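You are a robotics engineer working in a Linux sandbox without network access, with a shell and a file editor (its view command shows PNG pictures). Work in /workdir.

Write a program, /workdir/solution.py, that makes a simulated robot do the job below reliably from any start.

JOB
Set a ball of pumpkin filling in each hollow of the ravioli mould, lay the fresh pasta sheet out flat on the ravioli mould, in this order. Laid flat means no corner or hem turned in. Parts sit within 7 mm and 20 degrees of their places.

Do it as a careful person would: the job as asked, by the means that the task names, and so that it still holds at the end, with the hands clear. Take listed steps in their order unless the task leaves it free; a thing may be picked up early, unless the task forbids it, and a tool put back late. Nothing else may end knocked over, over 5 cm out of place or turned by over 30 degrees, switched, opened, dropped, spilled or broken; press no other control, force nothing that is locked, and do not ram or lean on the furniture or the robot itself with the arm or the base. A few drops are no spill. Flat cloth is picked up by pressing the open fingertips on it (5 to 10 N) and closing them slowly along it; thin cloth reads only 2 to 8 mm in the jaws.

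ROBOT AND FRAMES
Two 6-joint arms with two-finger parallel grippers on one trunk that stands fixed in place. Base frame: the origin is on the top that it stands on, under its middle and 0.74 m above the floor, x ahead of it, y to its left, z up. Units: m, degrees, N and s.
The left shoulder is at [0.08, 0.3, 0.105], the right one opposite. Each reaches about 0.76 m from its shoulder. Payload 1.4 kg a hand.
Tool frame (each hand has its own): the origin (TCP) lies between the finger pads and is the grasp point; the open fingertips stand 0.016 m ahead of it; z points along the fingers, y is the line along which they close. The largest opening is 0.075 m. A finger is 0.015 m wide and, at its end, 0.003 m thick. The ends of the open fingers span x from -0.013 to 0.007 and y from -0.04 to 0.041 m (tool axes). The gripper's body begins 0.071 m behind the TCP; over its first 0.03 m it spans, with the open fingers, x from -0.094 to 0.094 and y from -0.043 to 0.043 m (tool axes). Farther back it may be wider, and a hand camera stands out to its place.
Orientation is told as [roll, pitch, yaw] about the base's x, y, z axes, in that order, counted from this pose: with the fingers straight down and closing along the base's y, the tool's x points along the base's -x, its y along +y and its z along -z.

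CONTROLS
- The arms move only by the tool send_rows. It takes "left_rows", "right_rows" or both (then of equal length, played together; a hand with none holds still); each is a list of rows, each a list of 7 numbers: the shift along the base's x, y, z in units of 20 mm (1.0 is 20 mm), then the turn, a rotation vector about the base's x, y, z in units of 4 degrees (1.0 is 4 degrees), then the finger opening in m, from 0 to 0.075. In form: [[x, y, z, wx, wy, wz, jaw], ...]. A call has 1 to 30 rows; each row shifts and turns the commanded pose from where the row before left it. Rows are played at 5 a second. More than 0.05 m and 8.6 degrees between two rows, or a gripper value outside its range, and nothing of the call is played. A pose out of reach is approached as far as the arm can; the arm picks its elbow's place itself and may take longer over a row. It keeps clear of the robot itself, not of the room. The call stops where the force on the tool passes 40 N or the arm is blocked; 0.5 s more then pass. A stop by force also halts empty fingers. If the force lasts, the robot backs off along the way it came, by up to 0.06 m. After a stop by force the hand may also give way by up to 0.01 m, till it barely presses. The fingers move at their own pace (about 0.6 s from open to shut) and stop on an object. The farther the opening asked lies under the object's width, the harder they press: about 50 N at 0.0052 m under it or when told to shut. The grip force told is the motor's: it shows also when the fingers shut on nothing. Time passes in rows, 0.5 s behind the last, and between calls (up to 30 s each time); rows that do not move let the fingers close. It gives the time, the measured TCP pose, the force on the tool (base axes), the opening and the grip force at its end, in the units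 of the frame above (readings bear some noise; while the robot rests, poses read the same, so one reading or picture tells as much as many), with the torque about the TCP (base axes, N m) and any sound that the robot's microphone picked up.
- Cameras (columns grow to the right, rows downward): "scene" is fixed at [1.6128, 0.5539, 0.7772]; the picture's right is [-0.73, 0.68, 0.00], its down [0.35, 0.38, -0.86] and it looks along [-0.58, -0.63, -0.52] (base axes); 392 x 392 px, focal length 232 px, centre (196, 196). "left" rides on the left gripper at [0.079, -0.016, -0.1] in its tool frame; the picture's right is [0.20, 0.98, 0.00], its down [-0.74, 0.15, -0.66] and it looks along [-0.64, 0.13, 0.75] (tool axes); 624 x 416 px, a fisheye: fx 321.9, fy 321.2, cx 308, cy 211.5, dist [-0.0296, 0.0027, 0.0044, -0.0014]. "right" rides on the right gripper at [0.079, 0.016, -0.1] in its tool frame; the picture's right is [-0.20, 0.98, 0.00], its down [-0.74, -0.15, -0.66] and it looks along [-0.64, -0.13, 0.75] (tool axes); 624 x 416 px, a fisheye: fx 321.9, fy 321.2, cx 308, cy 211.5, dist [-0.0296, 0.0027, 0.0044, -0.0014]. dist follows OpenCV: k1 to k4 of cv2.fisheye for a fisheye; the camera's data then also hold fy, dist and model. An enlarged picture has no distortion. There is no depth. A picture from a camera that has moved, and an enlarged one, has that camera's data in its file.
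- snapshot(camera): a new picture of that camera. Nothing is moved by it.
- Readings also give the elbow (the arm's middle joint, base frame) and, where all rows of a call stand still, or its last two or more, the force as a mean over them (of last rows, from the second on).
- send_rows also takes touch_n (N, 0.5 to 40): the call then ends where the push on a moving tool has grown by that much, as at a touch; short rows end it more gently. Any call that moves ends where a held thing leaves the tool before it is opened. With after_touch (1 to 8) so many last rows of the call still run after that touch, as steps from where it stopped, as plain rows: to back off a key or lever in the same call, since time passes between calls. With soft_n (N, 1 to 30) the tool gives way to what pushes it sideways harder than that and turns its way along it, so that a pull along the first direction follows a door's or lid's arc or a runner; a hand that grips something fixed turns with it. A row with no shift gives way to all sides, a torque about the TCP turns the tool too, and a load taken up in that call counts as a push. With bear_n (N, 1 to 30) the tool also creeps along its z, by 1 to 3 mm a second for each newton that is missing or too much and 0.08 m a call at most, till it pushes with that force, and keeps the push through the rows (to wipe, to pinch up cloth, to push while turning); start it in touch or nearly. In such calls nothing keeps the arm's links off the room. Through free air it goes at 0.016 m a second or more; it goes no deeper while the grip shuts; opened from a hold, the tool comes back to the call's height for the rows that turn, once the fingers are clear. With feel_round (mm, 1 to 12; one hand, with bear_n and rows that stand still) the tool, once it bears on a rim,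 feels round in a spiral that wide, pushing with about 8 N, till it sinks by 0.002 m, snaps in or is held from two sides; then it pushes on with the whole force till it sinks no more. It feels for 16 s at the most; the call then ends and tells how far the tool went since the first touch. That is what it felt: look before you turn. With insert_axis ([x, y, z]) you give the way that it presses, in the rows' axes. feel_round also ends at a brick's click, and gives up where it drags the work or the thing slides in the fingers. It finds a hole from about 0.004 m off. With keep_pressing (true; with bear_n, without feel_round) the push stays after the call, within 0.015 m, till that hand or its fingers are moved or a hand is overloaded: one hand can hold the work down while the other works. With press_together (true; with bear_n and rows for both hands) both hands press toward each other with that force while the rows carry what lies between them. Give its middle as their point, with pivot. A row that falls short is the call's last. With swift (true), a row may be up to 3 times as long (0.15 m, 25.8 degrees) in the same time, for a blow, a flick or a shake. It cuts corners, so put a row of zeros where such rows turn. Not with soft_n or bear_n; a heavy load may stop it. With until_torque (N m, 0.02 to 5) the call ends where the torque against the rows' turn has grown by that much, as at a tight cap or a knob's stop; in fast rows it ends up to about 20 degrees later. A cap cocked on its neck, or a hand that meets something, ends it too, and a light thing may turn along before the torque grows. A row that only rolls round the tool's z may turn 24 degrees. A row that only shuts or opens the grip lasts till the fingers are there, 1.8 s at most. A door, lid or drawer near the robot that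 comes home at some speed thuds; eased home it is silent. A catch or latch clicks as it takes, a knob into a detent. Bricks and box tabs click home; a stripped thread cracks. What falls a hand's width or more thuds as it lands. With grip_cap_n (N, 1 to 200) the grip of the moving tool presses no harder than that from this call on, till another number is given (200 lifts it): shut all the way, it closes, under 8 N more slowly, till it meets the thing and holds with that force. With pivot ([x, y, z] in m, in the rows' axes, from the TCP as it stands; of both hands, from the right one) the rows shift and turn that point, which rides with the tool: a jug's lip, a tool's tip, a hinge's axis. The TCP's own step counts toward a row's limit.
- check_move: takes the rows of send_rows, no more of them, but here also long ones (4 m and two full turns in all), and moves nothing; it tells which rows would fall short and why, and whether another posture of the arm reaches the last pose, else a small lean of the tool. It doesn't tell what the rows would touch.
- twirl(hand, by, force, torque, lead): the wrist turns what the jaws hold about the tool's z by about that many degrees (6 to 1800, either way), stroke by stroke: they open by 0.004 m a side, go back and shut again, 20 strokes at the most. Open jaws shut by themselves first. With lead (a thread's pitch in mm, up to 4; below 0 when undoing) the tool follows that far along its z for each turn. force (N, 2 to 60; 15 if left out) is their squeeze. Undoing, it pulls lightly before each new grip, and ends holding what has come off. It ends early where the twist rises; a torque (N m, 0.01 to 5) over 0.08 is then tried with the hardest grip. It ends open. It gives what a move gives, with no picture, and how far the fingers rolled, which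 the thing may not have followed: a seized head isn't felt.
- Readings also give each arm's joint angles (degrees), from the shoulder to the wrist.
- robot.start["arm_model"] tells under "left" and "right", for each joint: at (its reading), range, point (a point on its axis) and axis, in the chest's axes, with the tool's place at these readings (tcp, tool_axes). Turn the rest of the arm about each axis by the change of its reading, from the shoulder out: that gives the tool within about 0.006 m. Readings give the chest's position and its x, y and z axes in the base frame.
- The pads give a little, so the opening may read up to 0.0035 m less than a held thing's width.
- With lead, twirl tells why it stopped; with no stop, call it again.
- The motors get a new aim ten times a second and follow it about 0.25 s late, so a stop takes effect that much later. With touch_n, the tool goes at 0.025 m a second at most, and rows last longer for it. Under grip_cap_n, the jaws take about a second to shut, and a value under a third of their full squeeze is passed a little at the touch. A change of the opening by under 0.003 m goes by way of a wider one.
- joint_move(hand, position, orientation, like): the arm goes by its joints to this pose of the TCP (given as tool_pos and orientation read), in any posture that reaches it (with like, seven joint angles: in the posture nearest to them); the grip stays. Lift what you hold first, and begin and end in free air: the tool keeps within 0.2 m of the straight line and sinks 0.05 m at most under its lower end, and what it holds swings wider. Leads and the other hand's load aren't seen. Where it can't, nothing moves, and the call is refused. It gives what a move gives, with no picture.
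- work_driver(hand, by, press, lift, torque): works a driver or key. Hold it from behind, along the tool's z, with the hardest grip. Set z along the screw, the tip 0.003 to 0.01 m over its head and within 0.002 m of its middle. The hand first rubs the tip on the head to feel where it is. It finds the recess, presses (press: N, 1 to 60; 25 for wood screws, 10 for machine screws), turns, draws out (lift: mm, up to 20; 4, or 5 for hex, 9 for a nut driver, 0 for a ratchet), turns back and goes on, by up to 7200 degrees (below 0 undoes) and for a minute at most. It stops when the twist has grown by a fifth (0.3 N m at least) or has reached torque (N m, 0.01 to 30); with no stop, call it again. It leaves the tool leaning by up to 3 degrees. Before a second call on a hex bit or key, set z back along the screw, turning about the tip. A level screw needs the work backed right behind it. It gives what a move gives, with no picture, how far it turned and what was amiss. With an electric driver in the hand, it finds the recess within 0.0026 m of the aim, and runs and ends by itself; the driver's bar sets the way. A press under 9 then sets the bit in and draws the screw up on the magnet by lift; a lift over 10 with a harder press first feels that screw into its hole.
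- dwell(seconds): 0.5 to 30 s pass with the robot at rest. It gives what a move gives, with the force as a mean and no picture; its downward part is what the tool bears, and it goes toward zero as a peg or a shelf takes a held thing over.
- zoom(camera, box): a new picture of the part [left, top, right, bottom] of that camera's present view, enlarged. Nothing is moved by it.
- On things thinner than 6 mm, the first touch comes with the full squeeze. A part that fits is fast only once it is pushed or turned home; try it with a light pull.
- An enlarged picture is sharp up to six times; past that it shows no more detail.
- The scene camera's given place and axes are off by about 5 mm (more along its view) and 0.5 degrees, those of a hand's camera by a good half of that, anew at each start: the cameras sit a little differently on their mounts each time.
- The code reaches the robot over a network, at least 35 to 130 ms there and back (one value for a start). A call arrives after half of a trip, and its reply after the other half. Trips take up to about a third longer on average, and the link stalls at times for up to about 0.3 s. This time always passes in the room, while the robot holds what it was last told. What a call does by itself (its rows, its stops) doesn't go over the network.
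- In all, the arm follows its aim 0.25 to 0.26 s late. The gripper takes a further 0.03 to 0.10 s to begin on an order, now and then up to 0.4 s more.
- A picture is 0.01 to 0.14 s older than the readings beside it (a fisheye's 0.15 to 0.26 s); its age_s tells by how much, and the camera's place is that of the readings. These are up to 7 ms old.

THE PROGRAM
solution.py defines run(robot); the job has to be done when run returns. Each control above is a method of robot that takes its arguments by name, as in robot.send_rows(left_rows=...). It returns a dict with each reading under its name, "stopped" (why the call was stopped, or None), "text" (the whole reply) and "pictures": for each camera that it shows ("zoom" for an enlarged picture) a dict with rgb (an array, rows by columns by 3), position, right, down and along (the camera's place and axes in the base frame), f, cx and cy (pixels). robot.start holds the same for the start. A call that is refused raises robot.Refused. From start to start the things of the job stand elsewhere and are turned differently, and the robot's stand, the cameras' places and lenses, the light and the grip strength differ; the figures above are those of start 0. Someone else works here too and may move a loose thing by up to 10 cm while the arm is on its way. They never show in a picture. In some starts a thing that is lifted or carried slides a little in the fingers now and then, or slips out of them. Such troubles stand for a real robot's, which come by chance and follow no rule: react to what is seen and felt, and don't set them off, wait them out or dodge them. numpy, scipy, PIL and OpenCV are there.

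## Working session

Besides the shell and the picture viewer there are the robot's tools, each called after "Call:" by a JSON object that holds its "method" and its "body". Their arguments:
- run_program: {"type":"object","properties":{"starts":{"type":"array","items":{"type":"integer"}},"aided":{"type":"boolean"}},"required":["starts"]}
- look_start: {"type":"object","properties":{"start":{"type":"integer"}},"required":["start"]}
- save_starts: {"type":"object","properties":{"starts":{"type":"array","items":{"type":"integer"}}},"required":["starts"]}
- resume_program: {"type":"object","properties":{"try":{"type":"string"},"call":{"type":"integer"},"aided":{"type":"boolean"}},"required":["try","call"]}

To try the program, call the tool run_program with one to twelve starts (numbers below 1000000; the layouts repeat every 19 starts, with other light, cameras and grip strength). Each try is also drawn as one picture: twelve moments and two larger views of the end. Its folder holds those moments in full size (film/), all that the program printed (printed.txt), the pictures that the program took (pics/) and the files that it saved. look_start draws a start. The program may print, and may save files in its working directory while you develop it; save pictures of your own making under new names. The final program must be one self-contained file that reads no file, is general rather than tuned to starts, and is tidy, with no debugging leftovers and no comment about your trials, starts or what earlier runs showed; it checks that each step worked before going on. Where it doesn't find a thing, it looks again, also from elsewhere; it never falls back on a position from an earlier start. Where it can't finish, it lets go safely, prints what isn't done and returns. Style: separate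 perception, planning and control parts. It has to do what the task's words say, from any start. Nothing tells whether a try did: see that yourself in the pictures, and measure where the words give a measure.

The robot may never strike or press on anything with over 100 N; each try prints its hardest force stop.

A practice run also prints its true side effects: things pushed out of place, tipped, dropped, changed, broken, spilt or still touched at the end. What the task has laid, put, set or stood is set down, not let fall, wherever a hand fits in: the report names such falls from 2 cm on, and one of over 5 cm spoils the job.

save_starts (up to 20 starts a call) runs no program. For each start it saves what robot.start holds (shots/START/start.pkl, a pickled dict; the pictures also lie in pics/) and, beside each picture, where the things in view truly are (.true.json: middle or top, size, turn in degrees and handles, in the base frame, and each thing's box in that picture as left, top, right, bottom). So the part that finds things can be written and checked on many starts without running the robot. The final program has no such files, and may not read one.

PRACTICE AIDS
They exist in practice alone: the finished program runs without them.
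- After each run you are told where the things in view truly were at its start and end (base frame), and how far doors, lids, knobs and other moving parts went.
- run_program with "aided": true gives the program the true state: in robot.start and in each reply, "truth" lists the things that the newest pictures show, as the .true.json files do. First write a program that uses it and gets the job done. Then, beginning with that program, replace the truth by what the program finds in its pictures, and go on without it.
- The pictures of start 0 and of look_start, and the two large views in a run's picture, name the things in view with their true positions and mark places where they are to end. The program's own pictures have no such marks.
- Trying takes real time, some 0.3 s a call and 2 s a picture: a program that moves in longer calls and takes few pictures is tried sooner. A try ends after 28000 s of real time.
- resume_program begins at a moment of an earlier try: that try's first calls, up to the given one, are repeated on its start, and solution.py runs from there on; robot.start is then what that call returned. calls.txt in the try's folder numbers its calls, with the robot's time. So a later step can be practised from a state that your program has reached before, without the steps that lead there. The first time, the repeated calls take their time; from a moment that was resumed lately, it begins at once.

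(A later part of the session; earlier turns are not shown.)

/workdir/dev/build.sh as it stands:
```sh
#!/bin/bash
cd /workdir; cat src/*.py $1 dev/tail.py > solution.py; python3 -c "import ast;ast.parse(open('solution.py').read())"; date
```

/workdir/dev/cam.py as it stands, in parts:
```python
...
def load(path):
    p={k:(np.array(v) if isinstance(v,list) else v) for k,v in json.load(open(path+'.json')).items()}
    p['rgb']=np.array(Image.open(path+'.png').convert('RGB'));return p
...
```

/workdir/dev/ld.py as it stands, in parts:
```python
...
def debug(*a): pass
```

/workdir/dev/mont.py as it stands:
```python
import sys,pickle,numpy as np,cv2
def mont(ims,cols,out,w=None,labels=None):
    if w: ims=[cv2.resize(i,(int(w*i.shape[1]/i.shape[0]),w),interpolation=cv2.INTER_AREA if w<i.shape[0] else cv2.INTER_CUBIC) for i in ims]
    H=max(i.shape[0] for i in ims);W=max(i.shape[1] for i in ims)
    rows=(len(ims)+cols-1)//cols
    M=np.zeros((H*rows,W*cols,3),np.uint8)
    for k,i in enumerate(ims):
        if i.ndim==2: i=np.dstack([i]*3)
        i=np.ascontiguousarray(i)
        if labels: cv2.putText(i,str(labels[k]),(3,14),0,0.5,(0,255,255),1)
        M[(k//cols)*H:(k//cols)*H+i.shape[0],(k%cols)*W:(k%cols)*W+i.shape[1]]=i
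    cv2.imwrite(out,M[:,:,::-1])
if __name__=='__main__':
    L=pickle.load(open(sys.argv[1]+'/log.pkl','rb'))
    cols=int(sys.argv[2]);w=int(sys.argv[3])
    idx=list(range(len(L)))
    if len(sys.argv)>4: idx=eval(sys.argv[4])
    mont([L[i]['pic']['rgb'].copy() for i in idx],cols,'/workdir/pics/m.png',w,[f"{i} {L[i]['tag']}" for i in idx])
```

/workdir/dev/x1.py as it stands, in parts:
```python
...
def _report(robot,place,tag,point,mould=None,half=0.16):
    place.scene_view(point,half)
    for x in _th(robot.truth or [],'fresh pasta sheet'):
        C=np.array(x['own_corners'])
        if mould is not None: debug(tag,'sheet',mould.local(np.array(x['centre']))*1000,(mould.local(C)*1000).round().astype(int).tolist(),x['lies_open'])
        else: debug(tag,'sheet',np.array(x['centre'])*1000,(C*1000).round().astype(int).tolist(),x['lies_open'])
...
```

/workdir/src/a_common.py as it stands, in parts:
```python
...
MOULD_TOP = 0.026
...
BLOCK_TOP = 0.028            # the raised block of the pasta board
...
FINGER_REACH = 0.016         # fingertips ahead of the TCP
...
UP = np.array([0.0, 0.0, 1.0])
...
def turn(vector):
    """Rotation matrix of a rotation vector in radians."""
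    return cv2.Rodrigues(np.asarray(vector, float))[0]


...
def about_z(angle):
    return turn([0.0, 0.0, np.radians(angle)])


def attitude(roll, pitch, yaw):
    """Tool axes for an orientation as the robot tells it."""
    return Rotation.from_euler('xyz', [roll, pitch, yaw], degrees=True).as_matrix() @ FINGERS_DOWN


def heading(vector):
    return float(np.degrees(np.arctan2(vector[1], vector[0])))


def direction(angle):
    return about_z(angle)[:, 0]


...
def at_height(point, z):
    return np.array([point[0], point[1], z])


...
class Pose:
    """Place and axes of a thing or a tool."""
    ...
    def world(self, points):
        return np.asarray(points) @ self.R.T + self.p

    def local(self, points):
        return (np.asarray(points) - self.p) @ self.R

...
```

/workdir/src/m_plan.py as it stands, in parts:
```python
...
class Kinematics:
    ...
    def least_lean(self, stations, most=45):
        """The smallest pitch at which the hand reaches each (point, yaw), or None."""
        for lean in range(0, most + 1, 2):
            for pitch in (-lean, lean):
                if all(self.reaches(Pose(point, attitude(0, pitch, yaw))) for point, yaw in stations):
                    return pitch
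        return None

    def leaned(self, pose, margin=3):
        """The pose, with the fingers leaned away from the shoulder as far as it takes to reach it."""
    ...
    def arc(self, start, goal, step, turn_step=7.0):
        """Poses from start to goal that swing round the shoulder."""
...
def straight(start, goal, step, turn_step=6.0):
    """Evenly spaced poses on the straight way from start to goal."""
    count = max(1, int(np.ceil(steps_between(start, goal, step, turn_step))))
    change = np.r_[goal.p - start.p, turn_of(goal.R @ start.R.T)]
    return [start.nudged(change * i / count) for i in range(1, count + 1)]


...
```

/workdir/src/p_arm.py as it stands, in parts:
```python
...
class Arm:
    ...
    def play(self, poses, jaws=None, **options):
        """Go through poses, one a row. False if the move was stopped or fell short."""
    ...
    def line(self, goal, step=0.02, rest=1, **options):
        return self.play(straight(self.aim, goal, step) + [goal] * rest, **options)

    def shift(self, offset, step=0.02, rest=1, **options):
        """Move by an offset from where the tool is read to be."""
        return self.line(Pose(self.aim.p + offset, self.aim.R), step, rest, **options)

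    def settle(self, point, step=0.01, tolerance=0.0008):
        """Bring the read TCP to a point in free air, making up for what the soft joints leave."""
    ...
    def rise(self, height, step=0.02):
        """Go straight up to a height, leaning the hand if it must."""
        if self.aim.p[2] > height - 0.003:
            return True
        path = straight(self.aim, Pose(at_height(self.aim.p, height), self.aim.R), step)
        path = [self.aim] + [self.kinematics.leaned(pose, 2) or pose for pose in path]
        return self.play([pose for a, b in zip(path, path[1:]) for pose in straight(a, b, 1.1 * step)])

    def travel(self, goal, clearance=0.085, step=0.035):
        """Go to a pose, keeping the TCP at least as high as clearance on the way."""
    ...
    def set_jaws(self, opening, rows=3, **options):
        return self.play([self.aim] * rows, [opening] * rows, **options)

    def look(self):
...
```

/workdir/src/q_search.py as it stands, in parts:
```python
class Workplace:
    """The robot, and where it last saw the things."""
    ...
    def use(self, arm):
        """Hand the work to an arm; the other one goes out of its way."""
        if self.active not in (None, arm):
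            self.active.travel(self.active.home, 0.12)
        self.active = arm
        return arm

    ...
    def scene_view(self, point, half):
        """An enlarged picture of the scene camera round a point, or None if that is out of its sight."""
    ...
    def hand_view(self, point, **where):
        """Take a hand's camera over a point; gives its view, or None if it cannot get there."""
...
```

View /workdir/pics/m10.png

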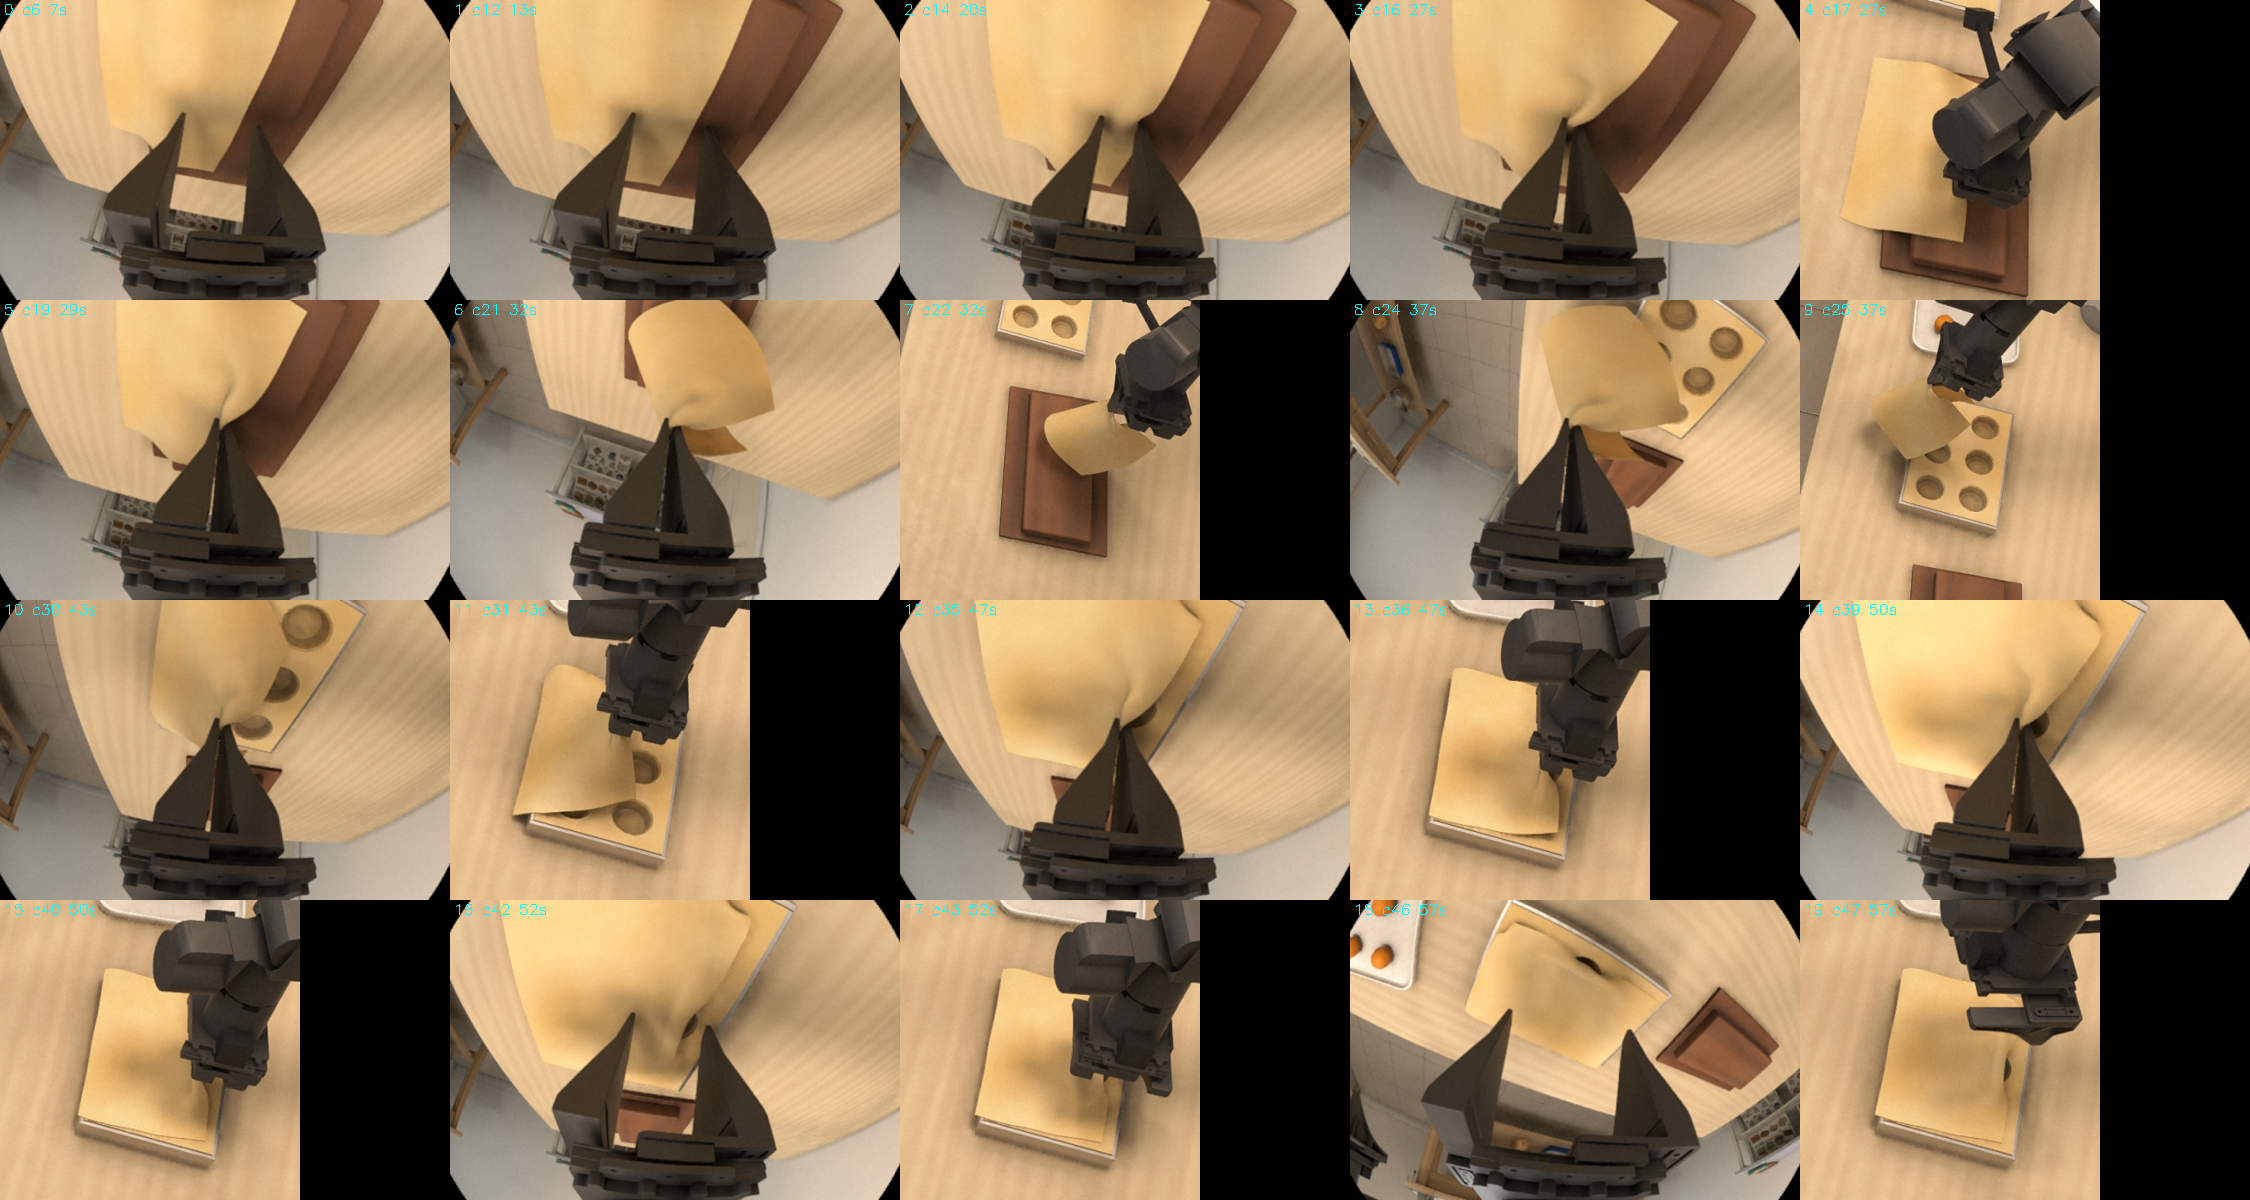

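View /workdir/pics/m.png

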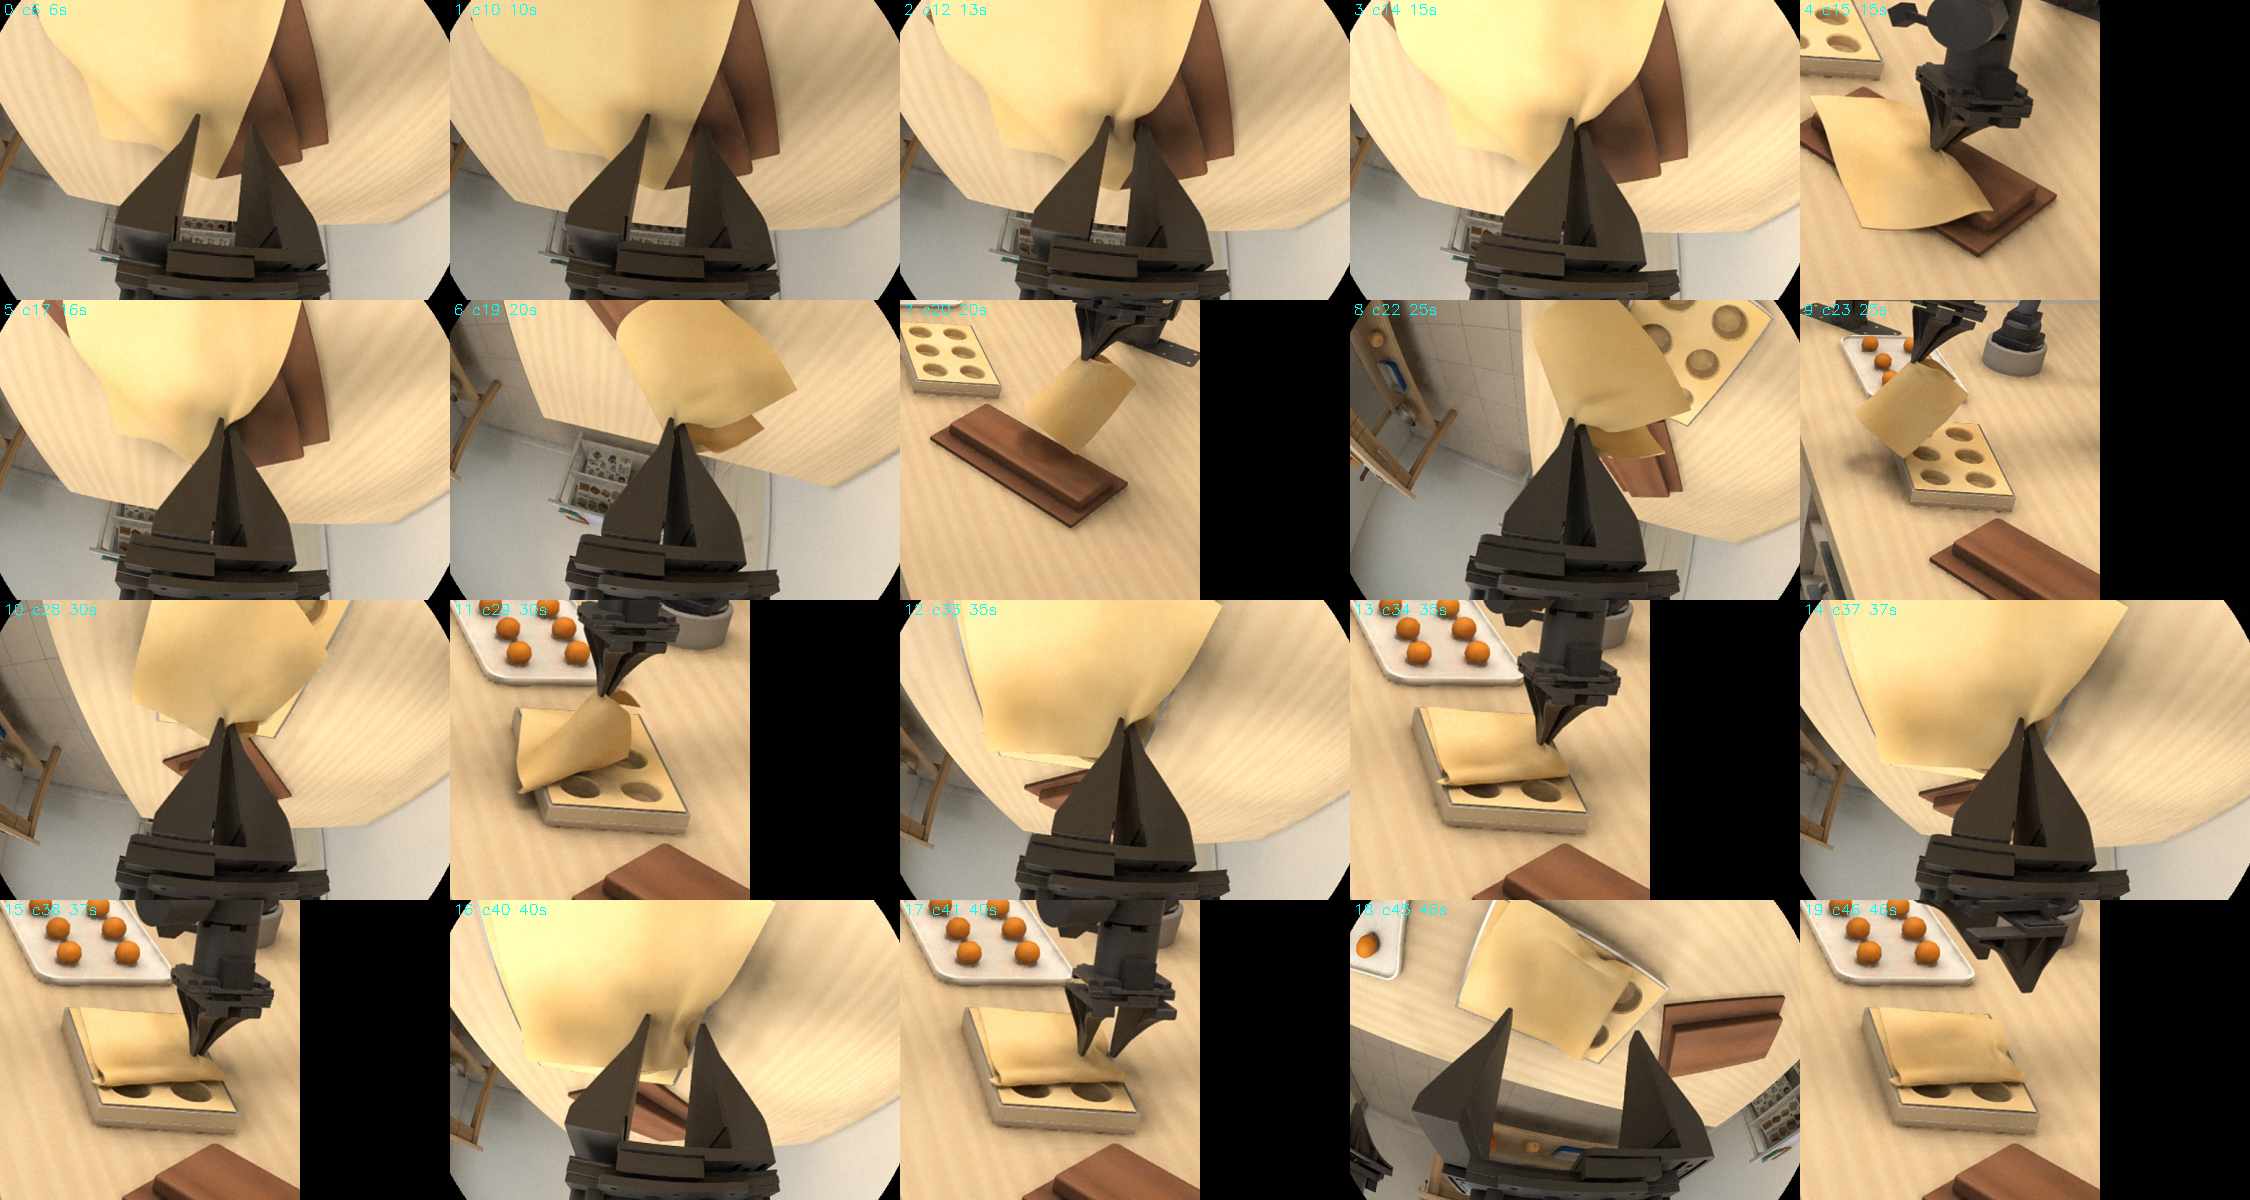

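```bash
cd /workdir && python3 - <<'E'
import sys;sys.path.insert(0,'dev')
import pickle
from mont import mont
ims=[];lab=[]
for s in (8,2,12,15):
    L=pickle.load(open(f'runs/010_start{s}/log.pkl','rb'))
    for i in (1,2,3,5,6):
        ims.append(L[i]['pic']['rgb'][60:300,180:460].copy());lab.append(f'{s} {i}')
mont(ims,5,'pics/m.png',270,lab)
E
ls -la --time-style=full-iso runs/010_start*/film.png | cut -c30-
```

```text
222 1970-01-01 00:00:00.000000000 +0000 runs/010_start0/film.png
612 1970-01-01 00:00:00.000000000 +0000 runs/010_start10/film.png
853 1970-01-01 00:00:00.000000000 +0000 runs/010_start12/film.png
663 1970-01-01 00:00:00.000000000 +0000 runs/010_start15/film.png
332 1970-01-01 00:00:00.000000000 +0000 runs/010_start2/film.png
561 1970-01-01 00:00:00.000000000 +0000 runs/010_start8/film.png
```

View /workdir/pics/m.png

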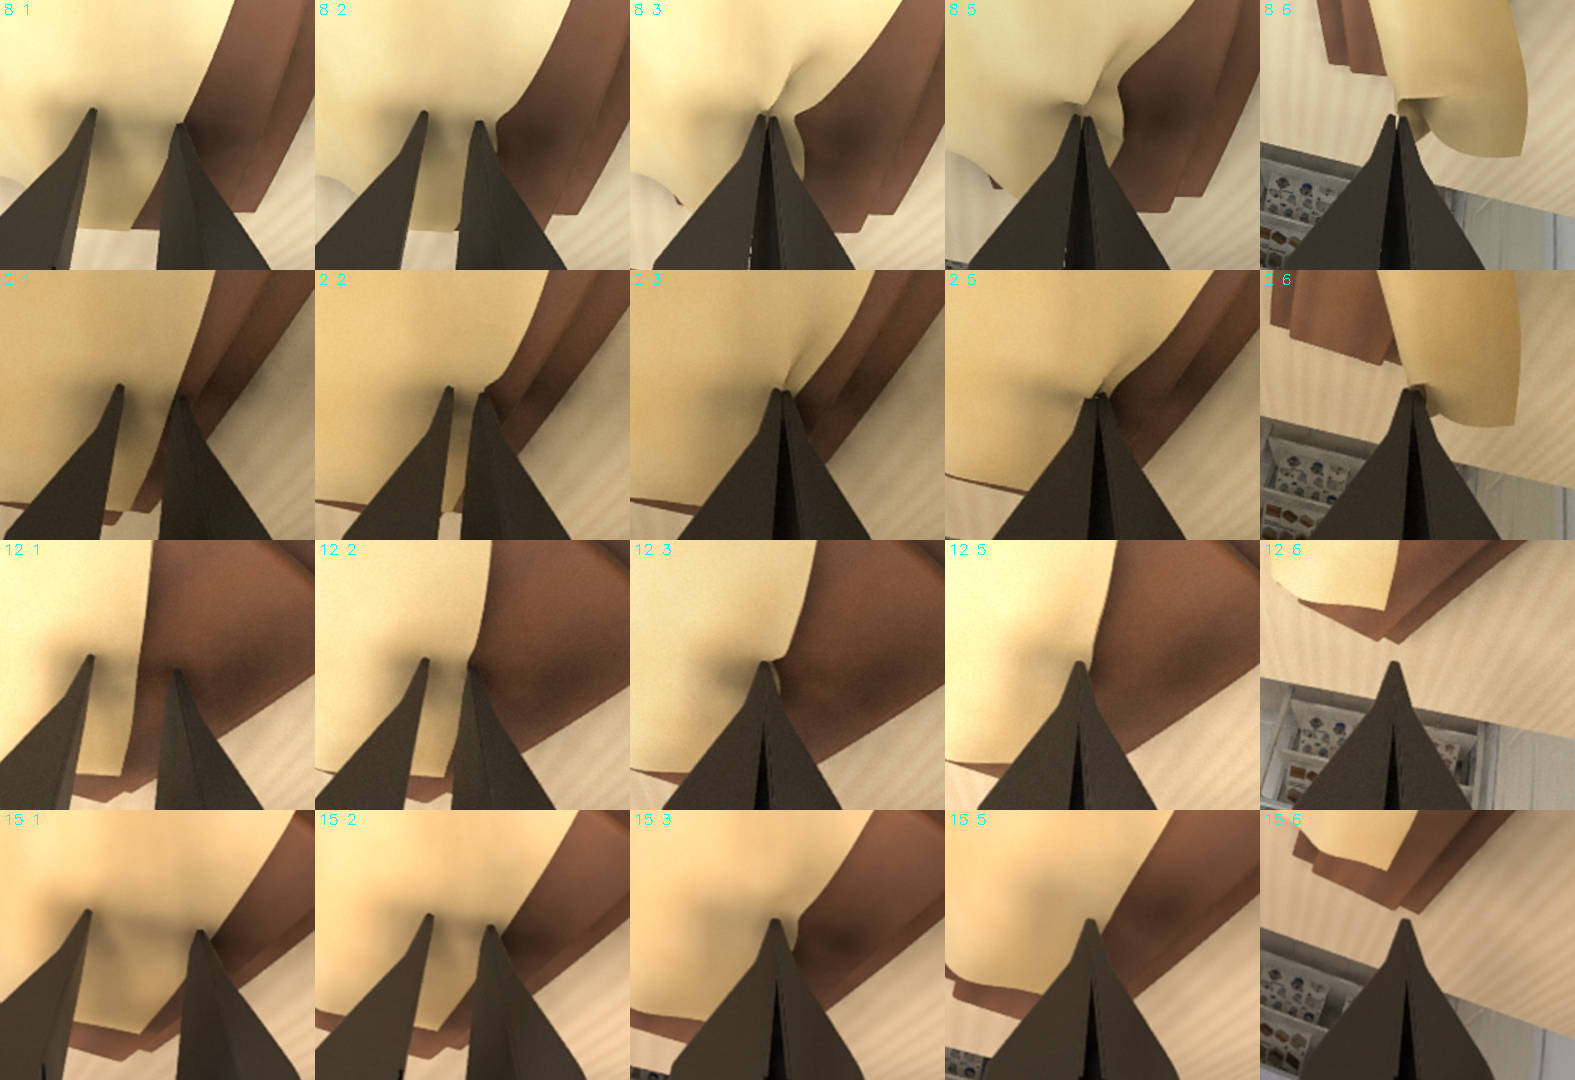

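```bash
cd /workdir && cat > dev/xl.py <<'E'

def _th(T,n): return [t for t in T if t['name']==n]
def _report(robot,place,tag,point,mould=None,half=0.16):
    place.scene_view(point,half)
    for x in _th(robot.truth or [],'fresh pasta sheet'):
        C=np.array(x['own_corners'])
        if mould is not None: debug(tag,'sheet',mould.local(np.array(x['centre']))*1000,str((mould.local(C)*1000).round().astype(int).tolist()).replace(' ',''),x['lies_open'])
        else: debug(tag,'sheet',np.array(x['centre'])*1000,str((C*1000).round().astype(int).tolist()).replace(' ',''),x['lies_open'])
        return x
def _show(arm,tag):
    debug(tag,'p',arm.tool.p*1000,'lag',(arm.tool.p-arm.aim.p)*1000,'w',round(arm.opening*1000,1))
def _touch(arm,first=0.008,lag=0.005):
    for k in range(10):
        arm.shift(-(first if k==0 else 0.003)*UP,0.004)
        if arm.tool.p[2]-arm.aim.p[2]>lag: break
def _tips(K,point,R):
    P=Pose(point-R[:,2]*FINGER_REACH,R)
    return K.leaned(P) or P
def _path(arm,pts,step=0.008,rest=1):
    K=arm.kinematics;path=[arm.aim]
    for P in pts: path+=[K.leaned(q,2) or q for q in straight(path[-1],P,step,3)]
    return arm.play([q for a,b in zip(path,path[1:]) for q in straight(a,b,1.5*step,7)]+[path[-1]]*rest)
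E
cat > dev/x2.py <<'E'
def experiment(robot):
    place=Workplace(robot);arm=place.use(place.arms[0]);K=arm.kinematics
    T=robot.start['truth']
    C=np.array(_th(T,'fresh pasta sheet')[0]['own_corners']);bd=_th(T,'pasta board')[0];md=_th(T,'ravioli mould')[0]
    mould=Pose(at_height(md['centre'],MOULD_TOP),about_z(md['yaw']))
    mode={81:'reverse',50:'flip',57:'reverse',49:'drag70',60:'drag110',75:'hang'}[int(bd['yaw'])]
    debug(mode)
    long=mode in('reverse','flip')
    inset,opening=0.015,0.05
    for roll in (0,2.5,-2.5):
        if long: mid=(C[2]+C[3])/2;yaw=heading(C[2]-C[3]);n=direction(yaw-90)
        else: mid=(C[0]+C[3])/2;yaw=heading(C[0]-C[3]);n=direction(yaw+90)
        g=at_height(mid+inset*n,BLOCK_TOP+0.0014)
        pitch=K.least_lean([(at_height(g,0.06),yaw)]);R=turn(direction(yaw)*np.radians(roll))@attitude(0,pitch,yaw)
        tcp=g-R[:,2]*FINGER_REACH
        arm.jaw=opening
        arm.travel(Pose(tcp+0.015*UP,R));arm.settle(tcp+0.012*UP)
        _touch(arm);arm.look()
        arm.play([arm.aim]*9,list(np.linspace(opening,0,9)[1:])+[0]);_show(arm,'close')
        arm.line(Pose(at_height(arm.aim.p,0.06),R),0.008);_show(arm,'lift');arm.look()
        if arm.opening>0.002: break
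        arm.set_jaws(opening)
        C=np.array(_report(robot,place,'miss',g)['own_corners'])
    else: return
    at=lambda P,R: _tips(K,P,R)
    if long:
        R2=attitude(0,pitch,mould.yaw);n2=-mould.R[:,1];L=0.13-0.03
        M=lambda u,h: at(mould.p+n2*u+UP*h,R2)
        if mode=='reverse':
            _path(arm,[at(g+n*0.03+UP*0.04,R),at(g+n*0.07+UP*0.06,R)]);_report(robot,place,'page',g)
            _path(arm,[at(g+n*0.1+UP*0.09,R),at(g+n*0.08+UP*0.15,R)])
        else: _path(arm,[at(g+UP*0.15,R)])
        _report(robot,place,'up',at_height(g,0.1),half=0.22)
        s=1 if mode=='reverse' else -1
        over=M(s*(0.085),0.15)
        arm.play(K.arc(arm.aim,over,0.02,4)+[over]*3);_report(robot,place,'over',mould.p,mould,0.22)
        for way in ([(0.08,L+0.01),(0.06,L-0.01),(0.03,L*0.75)],[(-0.005,L*0.5)],[(-0.035,0.025)],[(-0.045,0.008)]):
            _path(arm,[M(s*u,h) for u,h in way]);_report(robot,place,'lay',mould.p,mould)
    else:
        R2=attitude(0,pitch,mould.yaw-90);n2=mould.R[:,0]
        M=lambda u,h: at(mould.p+n2*u+UP*h,R2)
        if mode=='hang':
            _path(arm,[at(g+UP*0.2-n*0.05,R)]);_report(robot,place,'up',at_height(g,0.1),half=0.22)
            ways=([(0.1,0.2)],[(0.08,0.15),(0.04,0.12)],[(-0.02,0.07)],[(-0.065,0.025)],[(-0.075,0.008)])
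        else:
            H=0.07 if mode=='drag70' else 0.11
            _path(arm,[at(g+UP*H,R)]);_report(robot,place,'up',at_height(g,0.1),half=0.22)
            ways=([(0.1,H)],[(0.03,H)],[(-0.04+(H-0.07)*0.7,H)],[(-0.065,0.03)],[(-0.075,0.008)])
        for way in ways:
            _path(arm,[M(u,h) for u,h in way]);_report(robot,place,'lay',mould.p,mould,0.2)
    arm.look()
    arm.play([arm.aim]*6,list(np.linspace(0,0.04,6)[1:])+[0.04])
    arm.rise(0.08,0.01);_report(robot,place,'open',mould.p,mould)
    arm.jaw=0.0
    R3=attitude(0,0,mould.yaw-90)
    for d in ([0.01,0,0],[0,0.01,0]):
        arm.travel(at(mould.world([0.031,0,0.015]),R3),0.06);_touch(arm,0.01,0.002);_show(arm,'press')
        arm.shift(mould.R@d,0.004);_show(arm,'dragged');arm.rise(0.07,0.01);_report(robot,place,'moved',mould.p,mould)
    arm.jaw=0.075
    place.hand_view(mould.p)
E
dev/build.sh "dev/xl.py dev/x2.py"
```

```text
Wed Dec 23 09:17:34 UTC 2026
```

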